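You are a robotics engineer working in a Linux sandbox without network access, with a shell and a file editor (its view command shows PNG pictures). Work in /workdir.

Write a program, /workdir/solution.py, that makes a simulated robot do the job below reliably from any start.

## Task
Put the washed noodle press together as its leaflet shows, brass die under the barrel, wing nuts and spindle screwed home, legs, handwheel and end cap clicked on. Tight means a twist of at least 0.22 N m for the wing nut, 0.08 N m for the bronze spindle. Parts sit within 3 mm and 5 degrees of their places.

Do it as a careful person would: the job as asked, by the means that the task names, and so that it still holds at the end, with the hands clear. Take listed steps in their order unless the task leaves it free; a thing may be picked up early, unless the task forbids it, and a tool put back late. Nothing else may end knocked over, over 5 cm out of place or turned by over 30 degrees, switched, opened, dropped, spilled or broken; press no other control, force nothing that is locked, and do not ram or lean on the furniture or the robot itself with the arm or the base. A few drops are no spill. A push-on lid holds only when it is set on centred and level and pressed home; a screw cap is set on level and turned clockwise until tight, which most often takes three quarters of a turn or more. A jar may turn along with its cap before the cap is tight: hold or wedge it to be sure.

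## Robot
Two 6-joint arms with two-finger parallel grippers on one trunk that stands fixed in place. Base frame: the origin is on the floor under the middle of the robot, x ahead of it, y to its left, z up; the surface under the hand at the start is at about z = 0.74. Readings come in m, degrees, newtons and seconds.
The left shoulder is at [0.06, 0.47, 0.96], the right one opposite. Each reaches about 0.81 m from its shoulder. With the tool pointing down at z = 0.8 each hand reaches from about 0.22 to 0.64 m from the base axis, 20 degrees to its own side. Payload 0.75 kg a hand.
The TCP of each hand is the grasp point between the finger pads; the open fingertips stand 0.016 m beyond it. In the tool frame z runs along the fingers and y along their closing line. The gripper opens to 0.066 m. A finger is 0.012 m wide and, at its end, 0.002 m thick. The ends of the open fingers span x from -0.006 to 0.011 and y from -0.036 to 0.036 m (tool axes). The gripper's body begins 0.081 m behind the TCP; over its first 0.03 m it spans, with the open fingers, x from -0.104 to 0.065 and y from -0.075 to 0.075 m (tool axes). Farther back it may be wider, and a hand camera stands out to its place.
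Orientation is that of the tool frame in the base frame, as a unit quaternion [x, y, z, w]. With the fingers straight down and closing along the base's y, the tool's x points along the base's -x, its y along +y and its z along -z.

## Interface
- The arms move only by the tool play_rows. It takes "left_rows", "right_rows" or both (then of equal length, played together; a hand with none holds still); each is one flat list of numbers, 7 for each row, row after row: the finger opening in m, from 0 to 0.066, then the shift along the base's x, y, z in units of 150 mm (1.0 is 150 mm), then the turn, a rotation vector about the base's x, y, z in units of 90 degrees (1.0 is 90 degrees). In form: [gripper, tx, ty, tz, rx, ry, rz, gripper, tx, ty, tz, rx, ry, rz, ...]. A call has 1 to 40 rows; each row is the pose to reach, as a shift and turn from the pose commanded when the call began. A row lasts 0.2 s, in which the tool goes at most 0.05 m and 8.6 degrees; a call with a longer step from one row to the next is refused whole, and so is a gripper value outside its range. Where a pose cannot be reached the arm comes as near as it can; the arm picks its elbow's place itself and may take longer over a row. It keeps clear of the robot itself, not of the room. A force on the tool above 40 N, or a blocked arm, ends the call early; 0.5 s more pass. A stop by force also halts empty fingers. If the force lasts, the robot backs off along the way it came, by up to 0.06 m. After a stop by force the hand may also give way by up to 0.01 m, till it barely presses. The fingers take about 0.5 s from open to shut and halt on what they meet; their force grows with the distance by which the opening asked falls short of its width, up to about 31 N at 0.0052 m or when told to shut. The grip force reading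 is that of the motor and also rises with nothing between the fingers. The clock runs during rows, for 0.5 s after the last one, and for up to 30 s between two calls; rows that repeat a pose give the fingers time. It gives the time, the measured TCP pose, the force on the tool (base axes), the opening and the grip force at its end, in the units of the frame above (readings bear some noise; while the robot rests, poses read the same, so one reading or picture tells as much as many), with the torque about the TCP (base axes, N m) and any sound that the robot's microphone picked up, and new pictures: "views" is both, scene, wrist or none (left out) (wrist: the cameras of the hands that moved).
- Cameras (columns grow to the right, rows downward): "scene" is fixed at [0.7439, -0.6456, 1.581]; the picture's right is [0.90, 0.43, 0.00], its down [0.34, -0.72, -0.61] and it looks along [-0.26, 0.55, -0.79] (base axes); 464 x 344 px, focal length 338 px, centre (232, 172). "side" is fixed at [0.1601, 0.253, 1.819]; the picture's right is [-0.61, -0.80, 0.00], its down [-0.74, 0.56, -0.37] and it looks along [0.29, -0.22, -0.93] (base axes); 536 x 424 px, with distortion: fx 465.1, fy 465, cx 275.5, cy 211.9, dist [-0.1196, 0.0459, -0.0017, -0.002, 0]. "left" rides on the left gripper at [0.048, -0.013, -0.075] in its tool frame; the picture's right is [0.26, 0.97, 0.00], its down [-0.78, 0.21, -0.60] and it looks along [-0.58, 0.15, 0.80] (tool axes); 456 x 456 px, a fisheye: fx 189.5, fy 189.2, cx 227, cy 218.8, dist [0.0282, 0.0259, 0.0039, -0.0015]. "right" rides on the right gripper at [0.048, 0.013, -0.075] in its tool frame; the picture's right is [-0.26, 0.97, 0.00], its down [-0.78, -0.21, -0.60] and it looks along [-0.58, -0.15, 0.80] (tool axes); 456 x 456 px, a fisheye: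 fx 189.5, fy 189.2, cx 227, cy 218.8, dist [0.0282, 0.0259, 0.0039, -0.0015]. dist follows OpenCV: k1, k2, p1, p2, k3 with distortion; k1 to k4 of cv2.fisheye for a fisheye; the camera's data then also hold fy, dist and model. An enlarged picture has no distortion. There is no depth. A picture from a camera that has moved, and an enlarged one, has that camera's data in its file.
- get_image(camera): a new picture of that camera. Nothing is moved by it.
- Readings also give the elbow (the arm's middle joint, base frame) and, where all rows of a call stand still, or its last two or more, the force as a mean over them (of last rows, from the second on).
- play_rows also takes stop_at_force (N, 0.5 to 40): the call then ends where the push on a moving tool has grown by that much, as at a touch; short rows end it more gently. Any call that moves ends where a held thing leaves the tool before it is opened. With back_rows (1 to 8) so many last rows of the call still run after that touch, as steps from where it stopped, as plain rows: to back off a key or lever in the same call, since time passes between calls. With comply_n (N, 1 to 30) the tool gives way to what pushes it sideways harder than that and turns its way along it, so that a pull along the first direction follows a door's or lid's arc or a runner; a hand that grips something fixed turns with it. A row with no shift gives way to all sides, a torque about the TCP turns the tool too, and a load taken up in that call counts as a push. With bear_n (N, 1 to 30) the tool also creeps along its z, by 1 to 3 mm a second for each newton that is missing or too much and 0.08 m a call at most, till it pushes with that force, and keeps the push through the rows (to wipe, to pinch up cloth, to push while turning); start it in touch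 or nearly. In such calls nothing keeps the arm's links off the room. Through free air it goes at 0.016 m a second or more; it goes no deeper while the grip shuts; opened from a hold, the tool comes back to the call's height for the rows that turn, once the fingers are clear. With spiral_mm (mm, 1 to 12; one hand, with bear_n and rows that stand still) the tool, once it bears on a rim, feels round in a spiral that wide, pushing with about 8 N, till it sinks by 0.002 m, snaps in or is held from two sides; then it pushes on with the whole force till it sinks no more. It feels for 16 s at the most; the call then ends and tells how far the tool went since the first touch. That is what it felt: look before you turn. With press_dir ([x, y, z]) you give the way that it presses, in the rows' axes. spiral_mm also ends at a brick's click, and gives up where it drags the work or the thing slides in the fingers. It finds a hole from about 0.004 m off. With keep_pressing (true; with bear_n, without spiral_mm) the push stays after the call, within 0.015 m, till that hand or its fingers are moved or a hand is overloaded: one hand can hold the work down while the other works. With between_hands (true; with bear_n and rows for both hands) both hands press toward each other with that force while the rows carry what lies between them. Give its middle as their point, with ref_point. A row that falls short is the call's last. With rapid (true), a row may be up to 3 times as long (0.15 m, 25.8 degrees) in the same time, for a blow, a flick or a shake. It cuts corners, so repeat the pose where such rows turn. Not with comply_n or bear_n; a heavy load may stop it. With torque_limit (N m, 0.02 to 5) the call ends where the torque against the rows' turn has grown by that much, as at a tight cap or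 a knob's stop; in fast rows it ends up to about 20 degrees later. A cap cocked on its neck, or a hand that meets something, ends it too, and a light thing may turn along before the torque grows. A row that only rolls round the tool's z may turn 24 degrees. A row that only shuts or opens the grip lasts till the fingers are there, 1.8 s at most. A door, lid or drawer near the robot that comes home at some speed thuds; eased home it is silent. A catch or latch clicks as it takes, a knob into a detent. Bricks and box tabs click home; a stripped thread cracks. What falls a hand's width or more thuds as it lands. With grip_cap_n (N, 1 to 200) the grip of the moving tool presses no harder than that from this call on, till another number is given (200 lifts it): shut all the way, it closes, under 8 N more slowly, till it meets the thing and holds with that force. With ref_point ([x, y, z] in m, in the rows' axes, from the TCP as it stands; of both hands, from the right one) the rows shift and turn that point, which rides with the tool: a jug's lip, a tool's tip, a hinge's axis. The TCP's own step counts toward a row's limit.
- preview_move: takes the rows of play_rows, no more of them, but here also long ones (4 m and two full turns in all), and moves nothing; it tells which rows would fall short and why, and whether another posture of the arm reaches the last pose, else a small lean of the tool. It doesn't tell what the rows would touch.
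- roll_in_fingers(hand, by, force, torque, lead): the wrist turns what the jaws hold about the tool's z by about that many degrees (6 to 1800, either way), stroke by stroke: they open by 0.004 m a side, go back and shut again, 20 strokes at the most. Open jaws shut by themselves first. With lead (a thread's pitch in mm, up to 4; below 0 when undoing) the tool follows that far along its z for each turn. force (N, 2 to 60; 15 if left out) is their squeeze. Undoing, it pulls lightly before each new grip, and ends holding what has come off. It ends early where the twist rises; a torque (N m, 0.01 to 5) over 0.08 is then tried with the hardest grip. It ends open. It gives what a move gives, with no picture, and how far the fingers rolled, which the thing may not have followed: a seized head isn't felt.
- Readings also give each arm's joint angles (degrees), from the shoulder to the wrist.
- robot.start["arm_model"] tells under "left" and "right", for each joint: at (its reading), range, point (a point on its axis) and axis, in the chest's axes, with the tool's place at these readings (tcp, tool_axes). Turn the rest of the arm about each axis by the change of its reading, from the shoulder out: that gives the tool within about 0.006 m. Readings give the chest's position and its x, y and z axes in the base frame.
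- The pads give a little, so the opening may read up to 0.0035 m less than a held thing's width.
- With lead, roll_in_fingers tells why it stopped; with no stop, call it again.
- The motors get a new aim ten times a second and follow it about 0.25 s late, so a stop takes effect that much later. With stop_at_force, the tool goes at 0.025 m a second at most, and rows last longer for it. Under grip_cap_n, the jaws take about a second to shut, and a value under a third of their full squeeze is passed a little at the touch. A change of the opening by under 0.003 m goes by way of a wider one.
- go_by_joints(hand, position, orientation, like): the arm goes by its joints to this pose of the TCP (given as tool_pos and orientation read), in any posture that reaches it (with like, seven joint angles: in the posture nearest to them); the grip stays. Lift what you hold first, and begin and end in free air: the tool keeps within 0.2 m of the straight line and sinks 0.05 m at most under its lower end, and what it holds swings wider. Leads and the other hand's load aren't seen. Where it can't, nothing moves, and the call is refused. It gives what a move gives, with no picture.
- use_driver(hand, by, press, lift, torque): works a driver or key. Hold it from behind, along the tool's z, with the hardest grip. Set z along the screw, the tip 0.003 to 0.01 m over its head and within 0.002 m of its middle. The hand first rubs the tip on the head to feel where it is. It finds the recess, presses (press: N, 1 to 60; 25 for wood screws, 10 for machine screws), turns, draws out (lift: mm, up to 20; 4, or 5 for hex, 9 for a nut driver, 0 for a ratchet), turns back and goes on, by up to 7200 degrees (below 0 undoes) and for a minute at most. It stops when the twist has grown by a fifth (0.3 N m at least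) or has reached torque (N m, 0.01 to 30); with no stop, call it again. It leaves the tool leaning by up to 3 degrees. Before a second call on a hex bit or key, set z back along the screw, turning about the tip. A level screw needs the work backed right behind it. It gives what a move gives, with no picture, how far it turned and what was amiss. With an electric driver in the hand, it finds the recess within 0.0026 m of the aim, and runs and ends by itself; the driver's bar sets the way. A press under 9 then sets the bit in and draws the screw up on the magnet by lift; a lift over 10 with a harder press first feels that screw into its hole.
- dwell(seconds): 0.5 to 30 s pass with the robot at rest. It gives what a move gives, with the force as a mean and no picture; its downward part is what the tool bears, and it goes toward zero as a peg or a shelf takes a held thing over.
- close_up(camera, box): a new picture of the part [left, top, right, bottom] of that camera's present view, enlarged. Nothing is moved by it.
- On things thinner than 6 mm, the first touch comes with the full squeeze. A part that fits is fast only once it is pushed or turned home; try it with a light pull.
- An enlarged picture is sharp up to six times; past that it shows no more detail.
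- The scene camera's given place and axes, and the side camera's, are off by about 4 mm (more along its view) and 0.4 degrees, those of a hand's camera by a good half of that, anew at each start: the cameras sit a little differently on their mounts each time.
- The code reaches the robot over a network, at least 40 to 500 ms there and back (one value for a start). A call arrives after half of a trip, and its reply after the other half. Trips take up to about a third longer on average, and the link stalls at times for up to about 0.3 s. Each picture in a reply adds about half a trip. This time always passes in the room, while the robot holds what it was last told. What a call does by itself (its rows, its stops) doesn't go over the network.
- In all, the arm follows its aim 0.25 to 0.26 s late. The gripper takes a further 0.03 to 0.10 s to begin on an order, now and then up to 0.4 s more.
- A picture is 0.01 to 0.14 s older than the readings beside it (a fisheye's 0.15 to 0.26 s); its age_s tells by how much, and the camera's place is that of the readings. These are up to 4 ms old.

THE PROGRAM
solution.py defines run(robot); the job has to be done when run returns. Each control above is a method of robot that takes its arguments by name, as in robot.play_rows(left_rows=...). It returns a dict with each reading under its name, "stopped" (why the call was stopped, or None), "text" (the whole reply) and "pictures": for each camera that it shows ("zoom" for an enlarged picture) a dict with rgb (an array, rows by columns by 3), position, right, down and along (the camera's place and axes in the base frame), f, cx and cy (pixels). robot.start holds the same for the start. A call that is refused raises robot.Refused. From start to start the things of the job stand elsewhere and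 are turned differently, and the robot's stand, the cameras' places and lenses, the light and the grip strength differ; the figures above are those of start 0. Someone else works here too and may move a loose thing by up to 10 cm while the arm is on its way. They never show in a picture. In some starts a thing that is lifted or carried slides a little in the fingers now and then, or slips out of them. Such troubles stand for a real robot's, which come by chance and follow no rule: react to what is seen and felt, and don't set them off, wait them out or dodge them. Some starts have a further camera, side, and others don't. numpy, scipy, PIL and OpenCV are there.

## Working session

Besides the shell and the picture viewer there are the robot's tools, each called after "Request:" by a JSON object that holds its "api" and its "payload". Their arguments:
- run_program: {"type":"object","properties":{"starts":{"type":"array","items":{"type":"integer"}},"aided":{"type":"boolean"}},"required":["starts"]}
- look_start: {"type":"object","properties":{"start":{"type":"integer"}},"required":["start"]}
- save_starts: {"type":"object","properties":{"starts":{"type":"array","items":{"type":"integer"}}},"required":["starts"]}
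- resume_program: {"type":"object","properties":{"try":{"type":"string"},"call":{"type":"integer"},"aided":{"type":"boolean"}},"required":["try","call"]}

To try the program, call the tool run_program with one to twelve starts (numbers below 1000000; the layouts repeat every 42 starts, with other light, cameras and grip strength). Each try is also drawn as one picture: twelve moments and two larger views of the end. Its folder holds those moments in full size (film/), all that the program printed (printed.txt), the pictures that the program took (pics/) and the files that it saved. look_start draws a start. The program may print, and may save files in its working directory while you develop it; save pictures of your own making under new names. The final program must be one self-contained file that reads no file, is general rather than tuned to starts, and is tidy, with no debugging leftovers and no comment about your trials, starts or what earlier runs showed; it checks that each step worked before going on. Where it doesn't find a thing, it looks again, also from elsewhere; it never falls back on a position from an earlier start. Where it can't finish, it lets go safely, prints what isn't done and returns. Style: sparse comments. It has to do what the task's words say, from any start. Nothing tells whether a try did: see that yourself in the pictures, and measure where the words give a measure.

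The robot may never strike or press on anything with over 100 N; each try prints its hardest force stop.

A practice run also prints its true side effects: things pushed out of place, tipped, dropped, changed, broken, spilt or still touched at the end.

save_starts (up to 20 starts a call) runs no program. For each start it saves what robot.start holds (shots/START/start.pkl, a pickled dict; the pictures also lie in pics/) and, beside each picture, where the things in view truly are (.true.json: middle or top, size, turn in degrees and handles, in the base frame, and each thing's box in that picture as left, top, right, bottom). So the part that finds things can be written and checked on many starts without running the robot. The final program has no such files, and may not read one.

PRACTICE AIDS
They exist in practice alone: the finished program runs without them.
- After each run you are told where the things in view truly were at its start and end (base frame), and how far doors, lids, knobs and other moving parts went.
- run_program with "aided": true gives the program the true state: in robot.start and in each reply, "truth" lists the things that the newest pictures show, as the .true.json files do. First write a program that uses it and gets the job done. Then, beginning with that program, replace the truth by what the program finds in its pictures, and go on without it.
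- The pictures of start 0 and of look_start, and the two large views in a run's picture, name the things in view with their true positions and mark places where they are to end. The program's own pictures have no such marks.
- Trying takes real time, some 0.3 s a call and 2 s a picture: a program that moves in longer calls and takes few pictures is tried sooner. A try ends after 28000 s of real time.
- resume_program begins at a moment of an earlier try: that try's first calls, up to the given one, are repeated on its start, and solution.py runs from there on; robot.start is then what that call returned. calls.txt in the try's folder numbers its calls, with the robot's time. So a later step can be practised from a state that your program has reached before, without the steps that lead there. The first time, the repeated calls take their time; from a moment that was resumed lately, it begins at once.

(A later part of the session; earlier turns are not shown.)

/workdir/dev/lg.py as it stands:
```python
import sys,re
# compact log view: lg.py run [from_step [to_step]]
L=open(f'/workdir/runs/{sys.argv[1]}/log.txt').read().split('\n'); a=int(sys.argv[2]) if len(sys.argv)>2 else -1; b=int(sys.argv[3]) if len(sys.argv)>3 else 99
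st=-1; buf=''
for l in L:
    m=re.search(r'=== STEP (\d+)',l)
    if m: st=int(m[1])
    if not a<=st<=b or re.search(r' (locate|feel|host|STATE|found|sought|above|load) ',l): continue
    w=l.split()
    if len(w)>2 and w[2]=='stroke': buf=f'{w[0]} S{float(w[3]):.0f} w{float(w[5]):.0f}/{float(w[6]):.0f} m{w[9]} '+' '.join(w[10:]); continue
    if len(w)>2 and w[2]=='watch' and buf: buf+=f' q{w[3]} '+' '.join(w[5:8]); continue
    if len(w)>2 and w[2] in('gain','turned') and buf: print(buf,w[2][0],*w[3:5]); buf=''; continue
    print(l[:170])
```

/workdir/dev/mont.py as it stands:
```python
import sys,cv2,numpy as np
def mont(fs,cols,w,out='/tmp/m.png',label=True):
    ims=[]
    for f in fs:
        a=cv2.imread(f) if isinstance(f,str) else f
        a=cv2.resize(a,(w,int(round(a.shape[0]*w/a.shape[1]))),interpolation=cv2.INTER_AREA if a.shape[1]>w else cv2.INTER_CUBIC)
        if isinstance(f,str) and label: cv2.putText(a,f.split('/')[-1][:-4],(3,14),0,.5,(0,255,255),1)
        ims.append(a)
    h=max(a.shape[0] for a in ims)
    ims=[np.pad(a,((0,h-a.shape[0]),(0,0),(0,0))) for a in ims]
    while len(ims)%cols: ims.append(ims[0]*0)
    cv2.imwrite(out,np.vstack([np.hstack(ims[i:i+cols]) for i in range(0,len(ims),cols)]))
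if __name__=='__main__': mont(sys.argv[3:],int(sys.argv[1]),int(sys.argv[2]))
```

Request:
{"api": "run_program", "payload": {"starts": [0,2,5,7,13,15,17,18]}}

```text
start 0: the program ran to its end; ended at 3181 s after 1680 calls; force stops 0; side effects: none; picture: runs/028_start0/film.png
truly, at the start (base frame, m): green press base middle [0.539, -0.014, 0.756], turned 6.0 degrees; white catch dish middle [0.345, 0.292, 0.754], turned -90.0 degrees; press table middle [0.584, 0.266, 0.807], turned -90.0 degrees; brass die middle [0.332, 0.028, 0.749], turned -100.0 degrees; black die middle [0.368, -0.051, 0.749], turned -59.0 degrees; white die middle [0.319, -0.162, 0.749], turned 93.0 degrees; orange seal middle [0.306, 0.111, 0.752], turned -83.0 degrees; steel barrel middle [0.352, 0.195, 0.775], turned -85.0 degrees; cream piston middle [0.468, -0.157, 0.778], turned -93.0 degrees; blue barrel lid middle [0.498, -0.235, 0.748], turned -84.0 degrees; green yoke middle [0.617, -0.209, 0.747], turned -82.0 degrees; steel leg middle [0.385, 0.364, 0.775], turned 67.0 degrees; steel leg middle [0.492, 0.226, 0.775], turned -46.0 degrees; steel leg middle [0.466, 0.164, 0.775], turned -92.0 degrees; steel leg middle [0.389, 0.05, 0.775], turned 47.0 degrees; wing nut middle [0.332, -0.231, 0.749], turned -157.0 degrees
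truly, at the end (base frame, m): green press base middle [0.539, -0.014, 0.756], turned 6.0 degrees; white catch dish middle [0.536, 0.015, 0.77], turned 3.0 degrees; press table middle [0.535, 0.015, 0.883], turned -174.0 degrees; brass die middle [0.536, 0.015, 0.833], turned -51.0 degrees; black die middle [0.506, -0.074, 0.765], turned -102.0 degrees; white die middle [0.585, -0.064, 0.765], turned -2.0 degrees; orange seal middle [0.536, 0.015, 0.826], turned 124.0 degrees; steel barrel middle [0.535, 0.014, 0.864], turned 42.0 degrees; cream piston middle [0.536, 0.015, 0.88], turned -141.0 degrees; blue barrel lid middle [0.536, 0.015, 0.901], turned -170.0 degrees; green yoke middle [0.536, 0.015, 0.931], turned -174.0 degrees; steel leg middle [0.453, 0.043, 0.792], turned 102.0 degrees; steel leg middle [0.612, 0.059, 0.792], turned 28.0 degrees; steel leg middle [0.46, -0.028, 0.792], turned -46.0 degrees; steel leg middle [0.619, -0.012, 0.792], turned -18.0 degrees; wing nut middle [0.593, 0.021, 0.947], turned -78.0 degrees
brass die: it did not go in
brass die: it is not to be made out in the fingers
brass die: it did not go in
brass die: it did not go in
brass die: it did not go in
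brass die: it did not go in
brass die: it did not go in
brass die: it is not to be made out in the fingers
black die: it did not go in
black die: it did not go in
ok calls 1680 t 3181 real 3638 cpu 187

start 2: the program ran to its end; ended at 2337 s after 1331 calls; force stops 0; side effects: none; picture: runs/028_start2/film.png
truly, at the start (base frame, m): green press base middle [0.524, 0.028, 0.756], turned -94.0 degrees; white catch dish middle [0.36, 0.377, 0.754], turned 104.0 degrees; press table middle [0.53, 0.288, 0.807], turned -95.0 degrees; brass die middle [0.303, -0.131, 0.749], turned -155.0 degrees; black die middle [0.343, 0.016, 0.749], turned 101.0 degrees; white die middle [0.326, -0.064, 0.749], turned -1.0 degrees; orange seal middle [0.328, 0.122, 0.752], turned -115.0 degrees; steel barrel middle [0.319, 0.252, 0.775], turned -97.0 degrees; cream piston middle [0.409, -0.165, 0.778], turned 88.0 degrees; blue barrel lid middle [0.518, -0.178, 0.748], turned 174.0 degrees; green yoke middle [0.603, -0.216, 0.747], turned -93.0 degrees; steel leg middle [0.441, 0.376, 0.775], turned 1.0 degrees; steel leg middle [0.44, 0.322, 0.775], turned -90.0 degrees; steel leg middle [0.427, 0.167, 0.775], turned -89.0 degrees; steel leg middle [0.406, 0.22, 0.775], turned 60.0 degrees; wing nut middle [0.669, -0.157, 0.749], turned -91.0 degrees
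truly, at the end (base frame, m): green press base middle [0.524, 0.028, 0.756], turned -94.0 degrees; white catch dish middle [0.554, 0.026, 0.77], turned -38.0 degrees; press table middle [0.553, 0.027, 0.883], turned 86.0 degrees; brass die middle [0.553, 0.026, 0.833], turned -49.0 degrees; black die middle [0.343, 0.016, 0.749], turned 101.0 degrees; white die middle [0.326, -0.064, 0.749], turned -1.0 degrees; orange seal middle [0.553, 0.027, 0.826], turned 32.0 degrees; steel barrel middle [0.553, 0.026, 0.864], turned -29.0 degrees; cream piston middle [0.391, 0.129, 0.758], turned -87.0 degrees; blue barrel lid middle [0.518, -0.178, 0.748], turned 174.0 degrees; green yoke middle [0.603, -0.216, 0.747], turned -93.0 degrees; steel leg middle [0.595, 0.104, 0.792], turned 77.0 degrees; steel leg middle [0.523, 0.108, 0.792], turned -75.0 degrees; steel leg middle [0.584, -0.056, 0.792], turned -152.0 degrees; steel leg middle [0.513, -0.051, 0.792], turned -64.0 degrees; wing nut middle [0.669, -0.157, 0.749], turned -91.0 degrees
brass die: it did not go in
brass die: it did not go in
piston: it did not go in
piston: it did not go in
piston: it is not where it was
piston: it is not to be found
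piston: it is not to be found
piston: it is not to be found
piston: it is not to be found
piston: it is not to be found
piston: it is not to be found
piston: it is not to be found
piston: it is not to be found
piston: it is not to be found
piston: it is not to be found
FAIL Setback('the piston could not be put in place') calls 1331 t 2337 real 1994 cpu 195

start 5: the program ran to its end; ended at 2541 s after 1421 calls; force stops 0; side effects: none; picture: runs/028_start5/film.png
truly, at the start (base frame, m): green press base middle [0.531, 0.041, 0.756], turned -14.0 degrees; white catch dish middle [0.353, 0.364, 0.754], turned -7.0 degrees; press table middle [0.56, 0.266, 0.807], turned -100.0 degrees; brass die middle [0.345, 0.046, 0.749], turned -117.0 degrees; black die middle [0.308, -0.178, 0.749], turned 7.0 degrees; white die middle [0.328, -0.331, 0.749], turned -75.0 degrees; orange seal middle [0.302, 0.136, 0.752], turned -76.0 degrees; steel barrel middle [0.406, 0.252, 0.775], turned -77.0 degrees; cream piston middle [0.398, -0.153, 0.778], turned 105.0 degrees; blue barrel lid middle [0.345, -0.05, 0.748], turned 156.0 degrees; green yoke middle [0.619, -0.174, 0.747], turned -60.0 degrees; steel leg middle [0.541, 0.405, 0.775], turned 143.0 degrees; steel leg middle [0.456, 0.316, 0.775], turned -92.0 degrees; steel leg middle [0.321, 0.276, 0.775], turned 5.0 degrees; steel leg middle [0.411, 0.181, 0.775], turned 136.0 degrees; wing nut middle [0.684, -0.309, 0.749], turned 105.0 degrees
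truly, at the end (base frame, m): green press base middle [0.531, 0.041, 0.756], turned -14.0 degrees; white catch dish middle [0.539, 0.069, 0.77], turned 68.0 degrees; press table middle [0.538, 0.07, 0.883], turned 166.0 degrees; brass die middle [0.537, 0.07, 0.833], turned 107.0 degrees; black die middle [0.478, -0.002, 0.765], turned 114.0 degrees; white die middle [0.558, -0.023, 0.765], turned 52.0 degrees; orange seal middle [0.537, 0.07, 0.826], turned -21.0 degrees; steel barrel middle [0.537, 0.07, 0.864], turned 8.0 degrees; cream piston middle [0.537, 0.07, 0.88], turned 88.0 degrees; blue barrel lid middle [0.537, 0.071, 0.901], turned -140.0 degrees; green yoke middle [0.537, 0.071, 0.931], turned -14.0 degrees; steel leg middle [0.624, 0.086, 0.792], turned -160.0 degrees; steel leg middle [0.607, 0.016, 0.792], turned -27.0 degrees; steel leg middle [0.469, 0.124, 0.792], turned 21.0 degrees; steel leg middle [0.452, 0.054, 0.792], turned 162.0 degrees; wing nut middle [0.481, 0.084, 0.947], turned 113.0 degrees
barrel: it did not go in
black die: it did not go in
black die: it did not go in
ok calls 1421 t 2541 real 2800 cpu 220

start 7: the program ran to its end; ended at 1438 s after 915 calls; force stops 6, the hardest at 40 N; side effects: none; picture: runs/028_start7/film.png
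truly, at the start (base frame, m): green press base middle [0.516, -0.012, 0.756], turned -2.0 degrees; white catch dish middle [0.332, 0.332, 0.754], turned -174.0 degrees; press table middle [0.576, 0.225, 0.807], turned 76.0 degrees; brass die middle [0.293, 0.02, 0.749], turned 172.0 degrees; black die middle [0.337, -0.262, 0.749], turned -138.0 degrees; white die middle [0.313, -0.127, 0.749], turned -64.0 degrees; orange seal middle [0.352, 0.098, 0.752], turned -86.0 degrees; steel barrel middle [0.323, 0.214, 0.775], turned -77.0 degrees; cream piston middle [0.609, -0.357, 0.778], turned 157.0 degrees; blue barrel lid middle [0.463, -0.223, 0.748], turned 87.0 degrees; green yoke middle [0.561, -0.202, 0.747], turned -117.0 degrees; steel leg middle [0.415, 0.367, 0.775], turned -108.0 degrees; steel leg middle [0.476, 0.277, 0.775], turned 73.0 degrees; steel leg middle [0.411, 0.241, 0.775], turned -92.0 degrees; steel leg middle [0.454, 0.192, 0.775], turned -49.0 degrees; wing nut middle [0.38, -0.188, 0.749], turned -93.0 degrees
truly, at the end (base frame, m): green press base middle [0.516, -0.012, 0.756], turned -2.0 degrees; white catch dish middle [0.517, 0.017, 0.77], turned -95.0 degrees; press table middle [0.518, 0.017, 0.883], turned -2.0 degrees; brass die middle [0.517, 0.017, 0.838], turned -171.0 degrees; black die middle [0.337, -0.262, 0.749], turned -138.0 degrees; white die middle [0.313, -0.127, 0.749], turned -64.0 degrees; orange seal middle [0.518, 0.017, 0.826], turned 147.0 degrees; steel barrel middle [0.518, 0.016, 0.864], turned -156.0 degrees; cream piston middle [0.311, -0.044, 0.778], turned -135.0 degrees; blue barrel lid middle [0.463, -0.223, 0.748], turned 87.0 degrees; green yoke middle [0.561, -0.202, 0.747], turned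 -117.0 degrees; steel leg middle [0.439, 0.057, 0.792], turned -73.0 degrees; steel leg middle [0.598, 0.051, 0.792], turned 141.0 degrees; steel leg middle [0.436, -0.015, 0.792], turned -175.0 degrees; steel leg middle [0.596, -0.021, 0.792], turned -149.0 degrees; wing nut middle [0.38, -0.188, 0.749], turned -93.0 degrees
table: the left arm was stopped (stopped in row 10 (left hand): the force on the tool passed its limit at 40 N (the readings are from after the stop); the commanded pose is now the measured one)
table: the left arm was stopped (stopped in row 8 (left hand): the force on the tool passed its limit at 40 N (the readings are from after the stop); the commanded pose is now the measured one)
table: the left arm was stopped (stopped in row 9 (left hand): the force on the tool passed its limit at 40 N (the readings are from after the stop); the commanded pose is now the measured one)
table: the left arm was stopped (stopped in row 4 (left hand): the force on the tool passed its limit at 40 N (the readings are from after the stop); the commanded pose is now the measured one)
table: the left arm was stopped (stopped in row 5 (left hand): the force on the tool passed its limit at 40 N (the readings are from after the stop); the commanded pose is now the measured one)
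table: the left arm was stopped (stopped in row 8 (left hand): the force on the tool passed its limit at 40 N (the readings are from after the stop); the commanded pose is now the measured one)
brass die: it did not go in
brass die: it is not to be made out in the fingers
brass die: it did not go in
brass die: it is not to be made out in the fingers
brass die: it did not go in
brass die: it is not to be made out in the fingers
brass die: it did not go in
barrel: it did not go in
piston: it did not go in
piston: it did not go in
piston: it did not go in
piston: it did not go in
piston: it did not go in
piston: it did not go in
piston: it did not go in
piston: it did not go in
piston: it did not go in
piston: it did not go in
FAIL Setback('the piston could not be put in place') calls 915 t 1438 real 1597 cpu 96

start 13: the program ran to its end; ended at 717 s after 404 calls; force stops 16, the hardest at 40 N; side effects: np table is still touched; picture: runs/028_start13/film.png
truly, at the start (base frame, m): green press base middle [0.495, -0.058, 0.756], turned -90.0 degrees; white catch dish middle [0.318, 0.269, 0.754], turned -161.0 degrees; press table middle [0.532, 0.208, 0.807], turned -90.0 degrees; brass die middle [0.311, -0.018, 0.749], turned -35.0 degrees; black die middle [0.352, -0.119, 0.749], turned -67.0 degrees; white die middle [0.321, -0.274, 0.749], turned -159.0 degrees; orange seal middle [0.325, 0.062, 0.752], turned -90.0 degrees; steel barrel middle [0.311, 0.145, 0.775], turned -19.0 degrees; cream piston middle [0.475, -0.214, 0.778], turned -105.0 degrees; blue barrel lid middle [0.482, -0.296, 0.748], turned -15.0 degrees; green yoke middle [0.665, -0.254, 0.747], turned -86.0 degrees; steel leg middle [0.404, 0.296, 0.775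], turned 19.0 degrees; steel leg middle [0.417, 0.171, 0.775], turned -107.0 degrees; steel leg middle [0.484, 0.081, 0.775], turned -109.0 degrees; steel leg middle [0.383, 0.074, 0.775], turned -88.0 degrees; wing nut middle [0.64, -0.103, 0.749], turned -145.0 degrees
truly, at the end (base frame, m): green press base middle [0.495, -0.058, 0.756], turned -90.0 degrees; white catch dish middle [0.525, -0.059, 0.77], turned 40.0 degrees; press table middle [0.491, -0.041, 0.89], turned 91.0 degrees; brass die middle [0.311, -0.018, 0.749], turned -35.0 degrees; black die middle [0.352, -0.119, 0.749], turned -67.0 degrees; white die middle [0.321, -0.274, 0.749], turned -159.0 degrees; orange seal middle [0.325, 0.062, 0.752], turned -90.0 degrees; steel barrel middle [0.311, 0.145, 0.775], turned -19.0 degrees; cream piston middle [0.475, -0.214, 0.778], turned -105.0 degrees; blue barrel lid middle [0.482, -0.296, 0.748], turned -15.0 degrees; green yoke middle [0.665, -0.254, 0.747], turned -86.0 degrees; steel leg middle [0.489, -0.138, 0.792], turned -20.0 degrees; steel leg middle [0.561, -0.138, 0.792], turned -146.0 degrees; steel leg middle [0.561, 0.022, 0.792], turned -179.0 degrees; steel leg middle [0.489, 0.022, 0.792], turned -119.0 degrees; wing nut middle [0.571, -0.23, 0.749], turned -61.0 degrees
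; the commanded pose is now the measured one)
table: the left arm was stopped (stopped in row 4 (left hand): the force on the tool passed its limit at 40 N (the readings are from after the stop); the commanded pose is now the measured one)
table: the left arm was stopped (stopped in row 5 (left hand): the force on the tool passed its limit at 40 N (the readings are from after the stop); the commanded pose is now the measured one)
table: the left arm was stopped (stopped in row 5 (left hand): the force on the tool passed its limit at 40 N (the readings are from after the stop); the commanded pose is now the measured one)
table: the left arm was stopped (stopped in row 5 (left hand): the force on the tool passed its limit at 40 N (the readings are from after the stop); the commanded pose is now the measured one)
table: the left arm was stopped (stopped in row 4 (left hand): the force on the tool passed its limit at 40 N (the readings are from after the stop); the commanded pose is now the measured one)
table: the left arm was stopped (stopped in row 4 (left hand): the force on the tool passed its limit at 40 N (the readings are from after the stop); the commanded pose is now the measured one)
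table: the left arm was stopped (stopped in row 4 (left hand): the force on the tool passed its limit at 40 N (the readings are from after the stop); the commanded pose is now the measured one)
table: the left arm was stopped (stopped in row 3 (left hand): the force on the tool passed its limit at 40 N (the readings are from after the stop); the commanded pose is now the measured one)
table: the left arm was stopped (stopped in row 4 (left hand): the force on the tool passed its limit at 40 N (the readings are from after the stop); the commanded pose is now the measured one)
while standing down: the left arm was stopped (stopped in row 4 (left hand): the force on the tool passed its limit at 40 N (the readings are from after the stop); the commanded pose is now the measured one)
while standing down: the left arm was stopped (stopped in row 4 (left hand): the force on the tool passed its limit at 40 N (the readings are from after the stop); the commanded pose is now the measured one)
while standing down: the left arm was stopped (stopped in row 5 (left hand): the force on the tool passed its limit at 40 N (the readings are from after the stop); the commanded pose is now the measured one)
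FAIL Setback('the table could not be put in place') calls 404 t 717 real 703 cpu 92

start 15: the program ran to its end; ended at 2129 s after 1226 calls; force stops 0; side effects: none; picture: runs/028_start15/film.png
truly, at the start (base frame, m): green press base middle [0.469, 0.113, 0.756], turned -94.0 degrees; white catch dish middle [0.347, 0.425, 0.754], turned -103.0 degrees; press table middle [0.57, 0.36, 0.807], turned -91.0 degrees; brass die middle [0.292, 0.081, 0.749], turned -92.0 degrees; black die middle [0.327, -0.153, 0.749], turned -159.0 degrees; white die middle [0.303, -0.058, 0.749], turned 63.0 degrees; orange seal middle [0.32, 0.159, 0.752], turned -90.0 degrees; steel barrel middle [0.343, 0.296, 0.775], turned -106.0 degrees; cream piston middle [0.442, -0.154, 0.778], turned -88.0 degrees; blue barrel lid middle [0.502, -0.069, 0.748], turned 13.0 degrees; green yoke middle [0.611, -0.132, 0.747], turned -87.0 degrees; steel leg middle [0.443, 0.438, 0.775], turned -57.0 degrees; steel leg middle [0.48, 0.313, 0.775], turned -88.0 degrees; steel leg middle [0.457, 0.374, 0.775], turned 135.0 degrees; steel leg middle [0.438, 0.323, 0.775], turned 37.0 degrees; wing nut middle [0.312, -0.286, 0.749], turned -117.0 degrees
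truly, at the end (base frame, m): green press base middle [0.469, 0.113, 0.756], turned -94.0 degrees; white catch dish middle [0.5, 0.111, 0.77], turned 151.0 degrees; press table middle [0.499, 0.111, 0.883], turned -95.0 degrees; brass die middle [0.499, 0.112, 0.833], turned -86.0 degrees; black die middle [0.417, 0.156, 0.765], turned -43.0 degrees; white die middle [0.411, 0.078, 0.765], turned 143.0 degrees; orange seal middle [0.499, 0.111, 0.826], turned -85.0 degrees; steel barrel middle [0.499, 0.111, 0.864], turned -81.0 degrees; cream piston middle [0.498, 0.111, 0.88], turned -19.0 degrees; blue barrel lid middle [0.498, 0.112, 0.901], turned -1.0 degrees; green yoke middle [0.499, 0.111, 0.931], turned -95.0 degrees; steel leg middle [0.469, 0.193, 0.792], turned -82.0 degrees; steel leg middle [0.458, 0.034, 0.792], turned -102.0 degrees; steel leg middle [0.53, 0.028, 0.792], turned -169.0 degrees; steel leg middle [0.541, 0.188, 0.792], turned 23.0 degrees; wing nut middle [0.504, 0.169, 0.947], turned 13.0 degrees
wing nut: it is not where it was
black die: it did not go in
black die: it is not to be made out in the fingers
ok calls 1226 t 2129 real 2373 cpu 188

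start 17: the program ran to its end; ended at 2438 s after 1368 calls; force stops 0; side effects: none; picture: runs/028_start17/film.png
truly, at the start (base frame, m): green press base middle [0.495, -0.008, 0.756], turned -90.0 degrees; white catch dish middle [0.344, 0.304, 0.754], turned -74.0 degrees; press table middle [0.574, 0.267, 0.807], turned -90.0 degrees; brass die middle [0.289, 0.012, 0.749], turned -88.0 degrees; black die middle [0.357, 0.008, 0.749], turned 6.0 degrees; white die middle [0.635, -0.081, 0.749], turned 89.0 degrees; orange seal middle [0.338, 0.089, 0.752], turned -84.0 degrees; steel barrel middle [0.31, 0.203, 0.775], turned -94.0 degrees; cream piston middle [0.518, -0.197, 0.778], turned -118.0 degrees; blue barrel lid middle [0.384, -0.258, 0.748], turned -113.0 degrees; green yoke middle [0.652, -0.318, 0.747], turned -61.0 degrees; steel leg middle [0.483, 0.34, 0.775], turned -66.0 degrees; steel leg middle [0.443, 0.29, 0.775], turned -74.0 degrees; steel leg middle [0.44, 0.246, 0.775], turned -64.0 degrees; steel leg middle [0.484, 0.151, 0.775], turned 153.0 degrees; wing nut middle [0.357, -0.166, 0.749], turned -64.0 degrees
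truly, at the end (base frame, m): green press base middle [0.495, -0.008, 0.756], turned -90.0 degrees; white catch dish middle [0.526, -0.009, 0.77], turned 135.0 degrees; press table middle [0.525, -0.008, 0.883], turned -90.0 degrees; brass die middle [0.525, -0.007, 0.833], turned 131.0 degrees; black die middle [0.439, 0.033, 0.765], turned 14.0 degrees; white die middle [0.439, -0.049, 0.765], turned -78.0 degrees; orange seal middle [0.525, -0.007, 0.826], turned 176.0 degrees; steel barrel middle [0.526, -0.008, 0.864], turned -4.0 degrees; cream piston middle [0.525, -0.007, 0.88], turned -68.0 degrees; blue barrel lid middle [0.525, -0.007, 0.901], turned 26.0 degrees; green yoke middle [0.526, -0.008, 0.931], turned 89.0 degrees; steel leg middle [0.561, -0.088, 0.792], turned -96.0 degrees; steel leg middle [0.489, -0.088, 0.792], turned 16.0 degrees; steel leg middle [0.489, 0.072, 0.792], turned -25.0 degrees; steel leg middle [0.561, 0.072, 0.792], turned -166.0 degrees; wing nut middle [0.524, -0.066, 0.947], turned 20.0 degrees
yoke: it did not go in
white die: it did not go in
white die: it did not go in
ok calls 1368 t 2437 real 2846 cpu 166

start 18: the program ran to its end; ended at 2312 s after 1494 calls; force stops 0; side effects: dl roll tipped; dl roll was pushed out of place; dl roll was dropped, not set down; picture: runs/028_start18/film.png
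truly, at the start (base frame, m): green press base middle [0.481, -0.004, 0.756], turned -5.0 degrees; white catch dish middle [0.344, 0.284, 0.754], turned -113.0 degrees; press table middle [0.656, 0.318, 0.807], turned 177.0 degrees; brass die middle [0.306, -0.074, 0.749], turned -108.0 degrees; black die middle [0.306, 0.043, 0.749], turned 155.0 degrees; white die middle [0.327, -0.183, 0.749], turned -154.0 degrees; orange seal middle [0.314, 0.131, 0.752], turned -99.0 degrees; steel barrel middle [0.614, 0.172, 0.775], turned -16.0 degrees; cream piston middle [0.321, -0.283, 0.778], turned -7.0 degrees; blue barrel lid middle [0.473, -0.177, 0.748], turned -40.0 degrees; green yoke middle [0.572, -0.212, 0.747], turned -86.0 degrees; steel leg middle [0.494, 0.358, 0.775], turned -120.0 degrees; steel leg middle [0.472, 0.276, 0.775], turned -126.0 degrees; steel leg middle [0.407, 0.121, 0.775], turned -62.0 degrees; steel leg middle [0.501, 0.117, 0.775], turned -88.0 degrees; wing nut middle [0.635, -0.18, 0.749], turned 75.0 degrees
truly, at the end (base frame, m): green press base middle [0.481, -0.004, 0.756], turned -5.0 degrees; white catch dish middle [0.484, 0.026, 0.77], turned -25.0 degrees; press table middle [0.485, 0.025, 0.883], turned 175.0 degrees; brass die middle [0.485, 0.025, 0.833], turned -133.0 degrees; black die middle [0.306, 0.043, 0.749], turned 155.0 degrees; white die middle [0.327, -0.183, 0.749], turned -154.0 degrees; orange seal middle [0.485, 0.025, 0.826], turned -42.0 degrees; steel barrel middle [0.485, 0.025, 0.864], turned -34.0 degrees; cream piston middle [0.485, 0.024, 0.88], turned -85.0 degrees; blue barrel lid middle [0.485, 0.024, 0.901], turned -137.0 degrees; green yoke middle [0.484, 0.025, 0.931], turned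 175.0 degrees; steel leg middle [0.408, 0.069, 0.792], turned -109.0 degrees; steel leg middle [0.401, -0.003, 0.792], turned -153.0 degrees; steel leg middle [0.561, -0.017, 0.792], turned -87.0 degrees; steel leg middle [0.567, 0.055, 0.792], turned -136.0 degrees; wing nut middle [0.543, 0.02, 0.947], turned 106.0 degrees
dish: it is not where it was
brass die: it did not go in
brass die: it did not go in
wing nut: the right arm was stopped (stopped in row 9 (right hand): the held thing left the tool; the commanded pose is now the measured one)
wing nut: it is not where it was
wing nut: it is not where it was
wing nut: it is not where it was
wing nut: the fingers missed it
wing nut: the fingers missed it
wing nut: the fingers missed it
wing nut: no hand can take it to its place
wing nut: it did not go in
wing nut: it is not to be seen on its thread
wing nut: it is not to be seen on its thread
wing nut: it is not to be seen on its thread
wing nut: it is not to be seen on its thread
wing nut: it is not to be seen on its thread
wing nut: it is not to be seen on its thread
wing nut: it is not to be seen on its thread
wing nut: it is not to be seen on its thread
wing nut: it is not to be seen on its thread
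FAIL Setback('the wing nut could not be put in place') calls 1494 t 2312 real 2316 cpu 240
```

View /workdir/runs/028_start15/film.png

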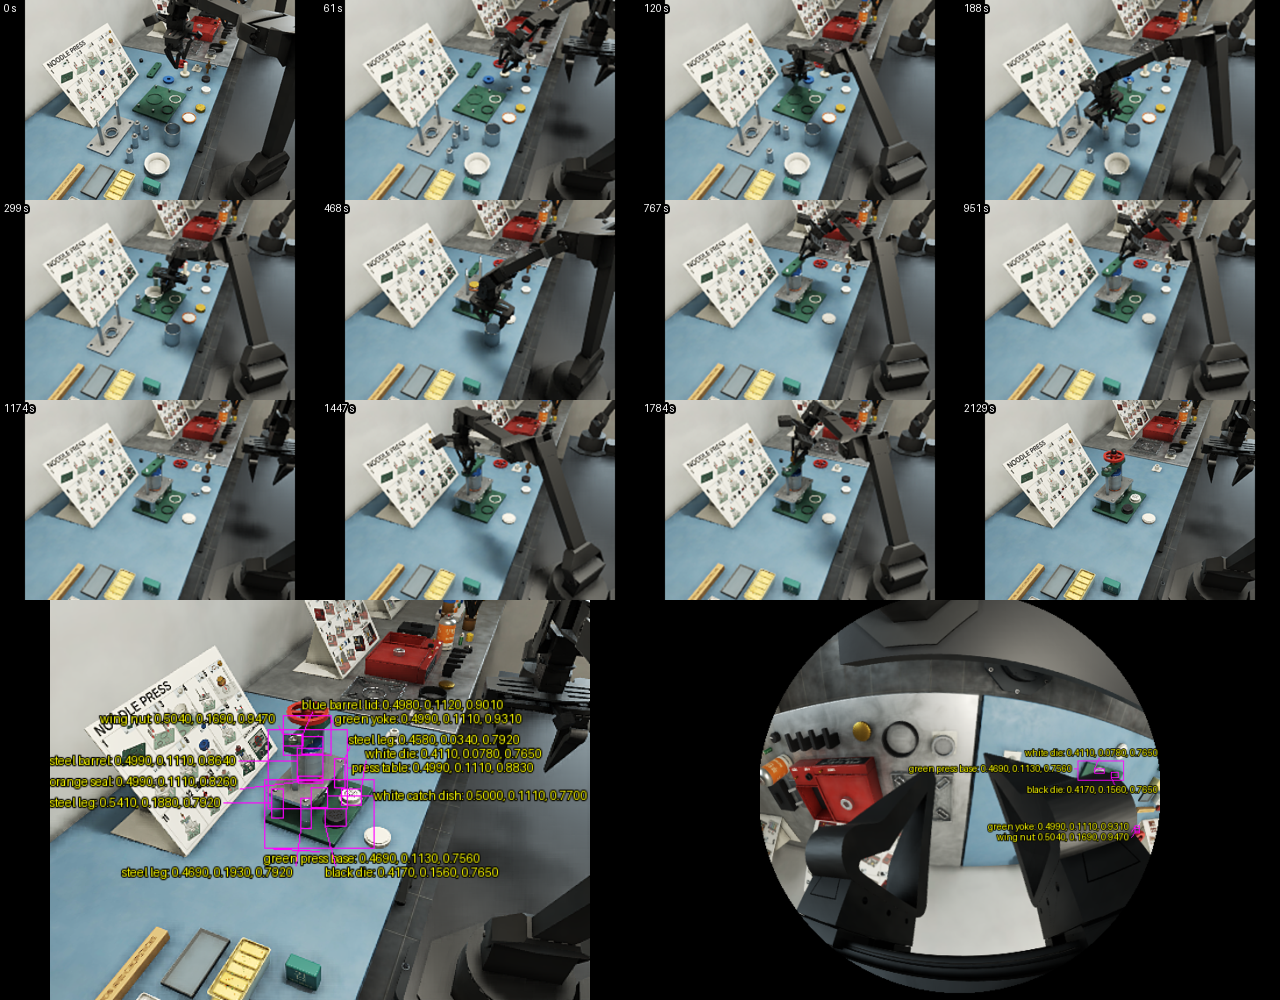

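```bash
cd /workdir; ls runs/028_start15 runs/028_start15/film; python3 dev/lg.py 028_start15 14 19 | cut -c1-150
```

```text
runs/028_start15:
calls.txt
dbg
film
film.png
log.txt
pics
printed.txt
solution.py
state_0.pkl
state_1.pkl
state_10.pkl
state_11.pkl
state_12.pkl
state_13.pkl
state_14.pkl
state_15.pkl
state_16.pkl
state_17.pkl
state_18.pkl
state_19.pkl
state_2.pkl
state_3.pkl
state_4.pkl
state_5.pkl
state_6.pkl
state_7.pkl
state_8.pkl
state_9.pkl

runs/028_start15/film:
00_0s.png
01_61s.png
02_120s.png
03_188s.png
04_299s.png
05_468s.png
06_767s.png
07_951s.png
08_1174s.png
09_1447s.png
10_1784s.png
11_2129s.png
920 1574s === STEP 14 spindle
920 1574s PLAN spindle right 7.64 seat tilt 55.00 [0.336 -0.228] [0.498 0.110]
924 1589s sight spindle 0.78 106 [-2.2 -1.2 2.3 0.5 -0.4 0.0]
927 1593s sight spindle 0.61 124 [-0.5 -0.1 0.5 -0.1 -0.1 -0.0]
928 1594s at grasp [-0.2 0.7 0.3 -0.0 0.2 0.2]
929 1596s width 29.00 33.10
937 1613s hover [-0.6 -0.5 -9.7 0.1 -0.1 -0.9]
941 1616s hover [-0.6 0.0 -8.6 0.1 0.1 -0.3]
943 1619s lowered -1.50 [0.8 0.8 -0.3 0.1 -0.1 -0.1]
943 1619s inside -0.30 False
946 1620s seen at [0.5 0.7 -0.1 -0.1 -0.0 -0.3]
951 1626s inspect spindle 0.79 115 [0.6 0.1 -0.8 -0.3 0.0 0.0]
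951 1626s SWING left 25.00 146.70
956 1642s watch 0.67 137 [0.0 -0.4 15.1] 55.93
960 1646s watch 0.65 142 [-0.1 -0.6 15.4] 55.93
964 1651s watch 0.65 142 [0.0 -0.9 15.7] 55.93
968 1658s watch 0.68 135 [0.2 -0.5 15.0] 55.93
974 S147 w30/30 m0.05 [-0.3 -0.4 -0.9] q0.70 [0.2 -0.6 11.7] t 0.81 0
985 S146 w29/29 m0.01 [-0.5 -0.2 -1.2] q0.69 [0.1 -0.6 8.4] t 1.63 0
996 S146 w29/29 m0.01 [-0.6 -0.5 -0.4] q0.66 [0.0 -0.8 5.3] t 2.44 0
1007 S146 w29/29 m0.06 [-0.3 -0.4 -1.0] q0.68 [-0.0 -0.9 2.0] t 3.25 0
1018 S146 w29/29 m-0.20 [0.0 0.1 0.7] q0.66 [-0.1 -0.9 -0.9] t 4.06 0
1029 S146 w29/30 m-0.19 [0.2 -0.6 0.8] q0.68 [-0.1 -0.9 -0.8] t 4.87 0
1035 1830s === STEP 15 handwheel
1035 1830s PLAN handwheel right 12.48 seat tilt 55.00 [0.503 -0.258] [0.498 0.110]
1039 1847s sight handwheel 0.67 203 [-5.2 1.4 1.1 -0.1 0.0 0.0]
1042 1851s sight handwheel 0.60 144 [-0.7 0.1 0.5 0.5 0.3 0.0]
1043 1852s at grasp [0.9 0.0 2.4 0.3 -0.3 -0.3]
1044 1853s at grasp [0.0 0.1 0.3 0.1 0.0 -0.1]
1045 1855s width 26.50 32.90
1052 1868s hover [1.3 0.7 -37.7 0.8 -0.5 0.0]
1056 1871s hover [-0.1 -0.1 -37.0 0.0 -0.3 0.0]
1059 1876s lowered 23.00 [0.3 -0.3 25.0 0.3 -0.2 -0.0]
1060 1878s lowered -1.50 [0.3 0.2 1.4 0.2 -0.4 0.2]
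1061 1880s   >> heard: snap
1061 1880s pressed 6 [-11.7, -16.3, 3.5]
1062 1881s inside 1.42 True
1065 1882s seen at [-0.1 0.1 -0.4 0.2 -0.7 0.4]
1070 1888s inspect handwheel 0.74 178 [0.2 0.1 -0.4 0.5 -0.7 0.0]
1070 1888s === STEP 16 end cap
1070 1888s PLAN end cap right 24.61 seat tilt 55.00 [0.726 -0.195] [0.498 0.110]
1073 1898s sight end cap 0.46 90 [-3.7 -0.1 0.6 -0.2 -0.1 0.0]
1076 1902s sight end cap 0.48 78 [1.0 0.2 0.2 0.2 0.7 0.0]
1077 1903s at grasp [0.3 2.6 0.8 -0.0 -0.0 0.4]
1078 1904s at grasp [1.6 -0.3 1.2 -0.2 -0.1 -0.0]
1079 1906s width 20.20 33.20
1086 1917s hover [-1.7 -0.6 -26.0 -0.1 -0.3 0.1]
1090 1920s hover [-0.6 -1.1 -23.4 -0.1 0.2 0.4]
1092 1924s lowered 6.00 [-0.5 -0.9 11.0 0.2 -0.2 -0.2]
1093 1926s seek 1.20 [0.7 0.0 0.2 -0.0 0.1 -0.0] [-13.6, -20.7, 0.3]
1094 1928s seek 1.67 [-2.1 -1.8 0.4 -0.2 0.2 -0.1] [15.6, 21.7, 4.6]
1095 1930s seek 2.03 [0.3 -0.5 0.4 -0.3 0.3 0.2] [-16.3, -20.2, -0.7]
1096 1931s seek 2.34 [1.1 1.1 -0.1 -0.1 0.0 -0.2] [17.7, 21.6, 4.9]
1097 1933s seek 2.62 [-1.7 -1.3 0.3 -0.2 -0.0 -0.2] [18.1, 23.6, 5.5]
1098 1935s seek 2.86 [-1.6 -1.6 0.2 0.0 0.2 0.2] [-14.2, -16.7, 1.5]
1099 1936s seek 3.09 [1.4 0.2 0.2 -0.1 0.4 0.0] [-15.7, -21.0, -0.6]
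1100 1938s seek 3.30 [2.8 2.1 -7.5 -0.6 0.4 0.0] [-9.0, -11.8, -0.7]
1101 1939s lowered -1.50 [-0.7 0.2 1.2 0.2 -0.1 -0.3]
1102 1941s   >> heard: snap
1102 1941s pressed 6 [12.8, 16.8, 15.1]
1103 1942s inside 1.23 True
1106 1943s seen at [2.2 2.2 -0.0 0.1 0.3 -0.4]
1111 1949s inspect end cap 0.53 83 [1.0 1.1 -0.2 -0.4 0.3 0.0]
1111 1949s === STEP 17 black die
1111 1949s PLAN black die left 9.81 seat tilt 35.00 [0.326 -0.154] [0.416 0.156]
1115 1966s sight black die 0.54 83 [0.0 0.8 -2.5 0.0 -0.1 -0.0]
1118 1970s sight black die 0.49 74 [0.1 0.1 -0.0 0.1 0.1 0.0]
1119 1972s at grasp [0.8 1.0 -0.1 -0.0 0.1 0.3]
1120 1974s width 42.50 32.70
1127 1986s hover [0.9 -2.2 -16.4 -2.9 2.8 0.2]
1131 1990s hover [0.8 -0.6 -14.6 0.2 -0.4 -0.0]
1133 1994s lowered -1.00 [1.1 0.3 1.7 -0.2 -0.1 -0.3]
1134 1995s lowered -1.50 [1.6 0.0 1.9 -0.1 -0.3 -0.0]
1134 1995s inside 1.88 False
1137 1996s seen at [-7.2 -4.8 -11.6 -4.2 6.7 -0.1]
1137 1996s TROUBLE Setback('it did not go in') put<set_down<advance<complete
1143 2006s TROUBLE Setback('it is not to be made out in the fingers') measure<put<set_down<advance
1145 2009s REPLAN True [0.410 -0.070]
1149 2016s hover [-4.0 -2.6 -12.5 -0.3 -0.0 0.6]
1153 2019s hover [-1.5 -0.6 -8.1 -0.3 -0.1 0.1]
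1156 2024s lowered -1.50 [-1.2 1.1 -3.9 0.4 0.3 -0.3]
1156 2024s inside -3.89 False
1158 2027s PLAN black die left 8.44 seat tilt 25.00 [0.410 -0.070] [0.416 0.156]
1161 2033s sight black die 0.58 93 [-0.9 -3.7 -1.2 -0.0 -0.5 0.0]
1164 2037s sight black die 0.56 79 [0.5 0.1 -0.1 -0.0 -0.3 0.0]
1165 2038s at grasp [-0.6 1.0 -2.1 -0.1 0.0 0.0]
1166 2040s at grasp [0.2 -0.1 0.4 0.2 0.1 -0.1]
1167 2041s width 42.30 32.30
1174 2055s hover [3.4 -0.0 -19.7 2.6 -7.4 -0.1]
1178 2058s hover [0.4 -1.2 -14.9 -0.2 -0.1 0.0]
1180 2062s lowered -1.00 [-0.4 1.0 1.0 0.2 -0.1 -0.4]
1181 2064s lowered -1.50 [0.1 -0.1 1.1 0.0 -0.1 -0.3]
1181 2064s inside 1.06 False
1184 2065s seen at [-0.1 -0.8 1.7 -0.2 0.3 -0.3]
1189 2070s inspect black die 0.59 58 [-0.7 -0.4 -0.3 0.2 0.3 0.0]
1189 2070s === STEP 18 white die
1189 2070s PLAN white die left 8.24 seat tilt 25.00 [0.301 -0.059] [0.410 0.076]
1192 2080s sight white die 0.69 93 [0.2 0.6 -0.7 -0.1 -0.0 -0.0]
1195 2084s sight white die 0.58 76 [0.1 -0.0 -0.3 0.1 0.0 0.0]
1196 2085s at grasp [0.0 0.2 -1.1 0.1 -0.2 -0.0]
1197 2087s width 42.20 33.10
1204 2099s hover [2.1 -1.3 -18.1 -0.1 -1.0 0.3]
1208 2102s hover [0.3 -1.6 -13.9 -0.4 -0.1 -0.0]
1212 2107s lowered -1.00 [1.5 -0.4 3.3 -0.3 -0.2 -0.2]
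1213 2109s seek 1.20 [0.4 0.5 0.3 0.0 0.1 0.0] [8.2, -12.6, -4.0]
1214 2111s seek 1.59 [-0.2 1.0 0.1 0.1 -0.1 0.0] [0.2, 0.2, 6.1]
1215 2112s seek 1.90 [0.6 0.6 -0.0 0.6 0.1 -0.1] [-7.8, 10.6, 7.9]
1216 2114s seek 2.16 [1.3 0.3 0.3 0.1 0.0 -0.2] [6.5, -11.7, -4.5]
1217 2115s lowered -1.50 [1.2 0.3 2.9 -0.0 -0.4 -0.3]
1217 2115s inside 2.88 False
1220 2116s seen at [1.0 0.3 2.5 -0.0 0.1 -0.3]
1225 2123s inspect white die 0.75 58 [-1.2 0.9 0.7 0.3 0.2 0.0]
```

```bash
cd /workdir; awk '$1>=1119 && $1<=1146' runs/028_start15/log.txt | cut -c1-130; echo; grep -n "STEP" runs/028_start0/log.txt | sed -n 8,9p; awk '/STEP 7 /,/STEP 8 /' runs/028_start0/log.txt | grep -v locate | head -60 | cut -c1-130
```

```text
1119 1972s at grasp [0.8 1.0 -0.1 -0.0 0.1 0.3]
1120 1974s width 42.50 32.70
1121 1977s load 0.60
1123 1978s feel 0.58 58 [-0.6 0.2 0.1 1.3 3.0 -0.9]
1127 1986s feel 0.54 58 [-0.6 0.2 1.1 -0.6 -3.4 0.4]
1127 1986s locate 0.56 845 [-0.4 -0.5 -0.7 0.5 -0.4 -0.0]
1127 1986s host 0.52 252 [0.0 0.0 -0.1]
1127 1986s hover [0.9 -2.2 -16.4 -2.9 2.8 0.2]
1131 1990s sought 0.51 0.52 59 [-0.2 -0.2 0.1 -0.7 0.4 0.0]
1131 1990s feel 0.51 58 [0.1 -0.0 -0.2 0.0 0.3 -0.0]
1131 1990s locate 0.54 835 [-0.1 0.0 -0.3 -0.1 0.0 -0.0]
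1131 1990s host 0.54 238 [0.1 0.0 -0.1]
1131 1990s hover [0.8 -0.6 -14.6 0.2 -0.4 -0.0]
1132 1992s above [0.1 -0.1 9.3 -0.2 0.2 -0.2]
1133 1994s lowered -1.00 [1.1 0.3 1.7 -0.2 -0.1 -0.3]
1134 1995s lowered -1.50 [1.6 0.0 1.9 -0.1 -0.3 -0.0]
1134 1995s inside 1.88 False
1137 1996s sought 0.45 0.53 28 [-8.9 -4.9 -13.7 -4.2 7.0 0.2]
1137 1996s feel 0.53 28 [16.2 -0.6 5.4 0.7 8.1 -0.3]
1137 1996s locate 0.52 777 [0.1 0.0 0.1 0.0 0.1 -0.1]
1137 1996s host 0.49 198 [0.1 0.0 -0.2]
1137 1996s seen at [-7.2 -4.8 -11.6 -4.2 6.7 -0.1]
1137 1996s TROUBLE Setback('it did not go in') put<set_down<advance<complete
1143 2006s sought 0.29 0.32 72 [8.6 3.8 2.0 6.3 -11.2 -0.5]
1143 2006s feel 0.29 73 [-6.0 -0.4 5.5 -0.3 -7.4 0.0]
1143 2006s TROUBLE Setback('it is not to be made out in the fingers') measure<put<set_down<advance
1145 2009s REPLAN True [0.410 -0.070]

257:291 521s === STEP 7 brass die
493:550 952s === STEP 8 barrel
291 521s === STEP 7 brass die
291 521s PLAN brass die left 10.36 seat tilt 45.00 [0.330 0.026] [0.533 0.013]
294 532s sight brass die 0.75 78 [-0.8 -1.6 -0.6 -0.4 0.1 -0.0]
297 537s sight brass die 0.74 69 [0.1 0.3 0.3 0.0 0.1 0.0]
298 538s at grasp [1.0 -0.1 2.0 -0.4 -0.1 -0.0]
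299 540s at grasp [-0.0 0.1 -0.4 -0.1 -0.0 -0.1]
300 542s width 43.00 31.60
301 545s load 2.07
303 546s feel 0.72 60 [-1.9 0.1 1.0 0.2 -2.0 -0.2]
307 557s feel 0.76 60 [0.0 0.4 -0.4 -0.7 -0.2 0.7]
307 557s host 0.68 239 [-0.1 -0.1 0.1]
307 557s hover [0.7 -0.5 -24.4 -0.0 0.9 0.3]
311 561s feel 0.74 60 [0.0 0.0 0.0 -0.1 0.0 0.1]
311 561s host 0.68 216 [-0.1 -0.1 0.0]
311 561s hover [0.1 0.3 -20.8 0.1 0.2 -0.1]
312 564s above [1.4 -1.0 14.0 -0.3 -0.0 0.0]
313 565s above [2.0 -0.8 13.5 -0.2 -0.3 0.1]
314 567s above [0.5 0.0 13.7 -0.0 -0.7 0.0]
315 569s lowered 4.00 [-0.1 -1.1 9.7 -0.4 -0.3 -0.2]
316 571s seek 1.20 [0.1 0.5 1.0 -0.0 -0.1 -0.3] [11.0, -8.4, -3.9]
317 573s seek 1.67 [-0.0 0.6 1.4 0.0 -0.1 0.2] [-13.7, 11.1, 4.0]
318 574s seek 2.03 [0.9 -0.7 -4.7 0.5 0.2 -0.1] [-22.8, 13.9, 0.6]
319 576s lowered -1.50 [0.7 -0.8 3.9 -0.4 -0.1 -0.2]
319 576s inside 3.91 False
322 578s sought 0.61 0.69 34 [-0.4 6.3 -8.8 0.8 -1.7 -0.3]
322 578s feel 0.69 34 [10.6 0.2 2.1 -1.3 0.6 1.2]
322 578s host 0.72 99 [-0.4 -0.0 0.1]
322 578s seen at [1.1 4.5 -4.7 0.2 -1.9 -0.0]
322 578s TROUBLE Setback('it did not go in') put<set_down<advance<complete
328 587s sought 0.30 0.36 72 [-0.5 1.4 -15.6 5.6 1.2 -0.2]
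328 587s feel 0.30 72 [3.5 0.6 0.2 -0.2 1.1 0.1]
328 587s TROUBLE Setback('it is not to be made out in the fingers') measure<put<set_down<advance
330 592s REPLAN True [0.530 0.150]
334 601s sought 0.34 0.34 68 [0.8 10.7 -2.5 10.3 0.7 -0.5]
334 601s feel 0.34 75 [-0.7 -0.2 6.7 0.5 -4.6 -0.3]
334 601s hover [-0.6 0.1 -15.7 0.1 0.1 -0.1]
338 606s sought 0.09 0.29 73 [0.9 -6.4 -2.8 -9.1 -1.3 0.4]
338 606s feel 0.29 73 [-2.7 -0.1 6.5 0.5 -9.1 0.1]
338 606s hover [-1.5 -0.2 -10.9 -0.1 0.1 -0.1]
339 609s above [0.4 0.3 5.4 0.1 -0.1 -0.0]
340 611s lowered -1.50 [2.8 -1.9 1.4 -0.2 -0.7 -0.1]
340 611s inside 1.35 False
342 615s PLAN brass die left 9.23 seat tilt 45.00 [0.530 0.150] [0.533 0.013]
345 619s sight brass die 0.73 76 [3.1 -8.0 -0.5 -0.2 0.1 -0.0]
348 624s sight brass die 0.73 71 [0.1 0.5 0.8 -0.0 -0.1 0.0]
349 626s at grasp [-0.4 -0.3 -1.0 0.0 0.1 -0.2]
350 628s width 42.50 31.00
351 630s load 2.83
353 632s feel 0.75 59 [-1.3 0.3 -1.6 -0.4 -4.0 0.5]
357 640s feel 0.69 59 [-0.2 0.3 0.6 -0.3 0.0 0.3]
357 640s host 0.66 253 [-0.1 0.0 0.1]
357 640s hover [-1.5 1.2 -26.5 0.0 0.9 -0.1]
361 644s feel 0.66 59 [0.1 -0.1 -0.2 0.1 -0.0 -0.1]
361 644s host 0.69 218 [-0.1 0.0 0.1]
361 644s hover [-0.4 0.2 -22.1 0.1 0.2 0.1]
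362 647s above [0.8 1.0 13.4 0.3 0.1 0.1]
363 648s above [0.5 -0.0 14.0 -0.3 -0.1 0.1]
364 650s lowered 4.00 [0.1 -1.2 8.1 -0.3 -0.3 -0.1]
365 652s seek 1.20 [-1.1 0.6 -2.2 0.1 0.2 -0.3] [25.1, -18.4, -4.0]
366 654s lowered -1.50 [0.7 -2.0 5.1 -0.8 -0.2 0.1]
```

```bash
cd /workdir; ls runs/028_start15/dbg | awk -F_ '$1>=1120 && $1<=1145' | tr '\n' ' '; cd runs/028_start15/dbg; python3 /workdir/dev/mont.py 4 400 $(ls | awk -F_ '$1>=1120 && $1<=1145' | grep -v measure1)
```

```text
1123_feel0.jpg 1127_feel0.jpg 1127_measure0.jpg 1127_measure1.jpg 1131_feel0.jpg 1131_measure0.jpg 1131_measure1.jpg 1137_feel0.jpg 1137_measure0.jpg 1137_measure1.jpg 1143_feel0.jpg 
```

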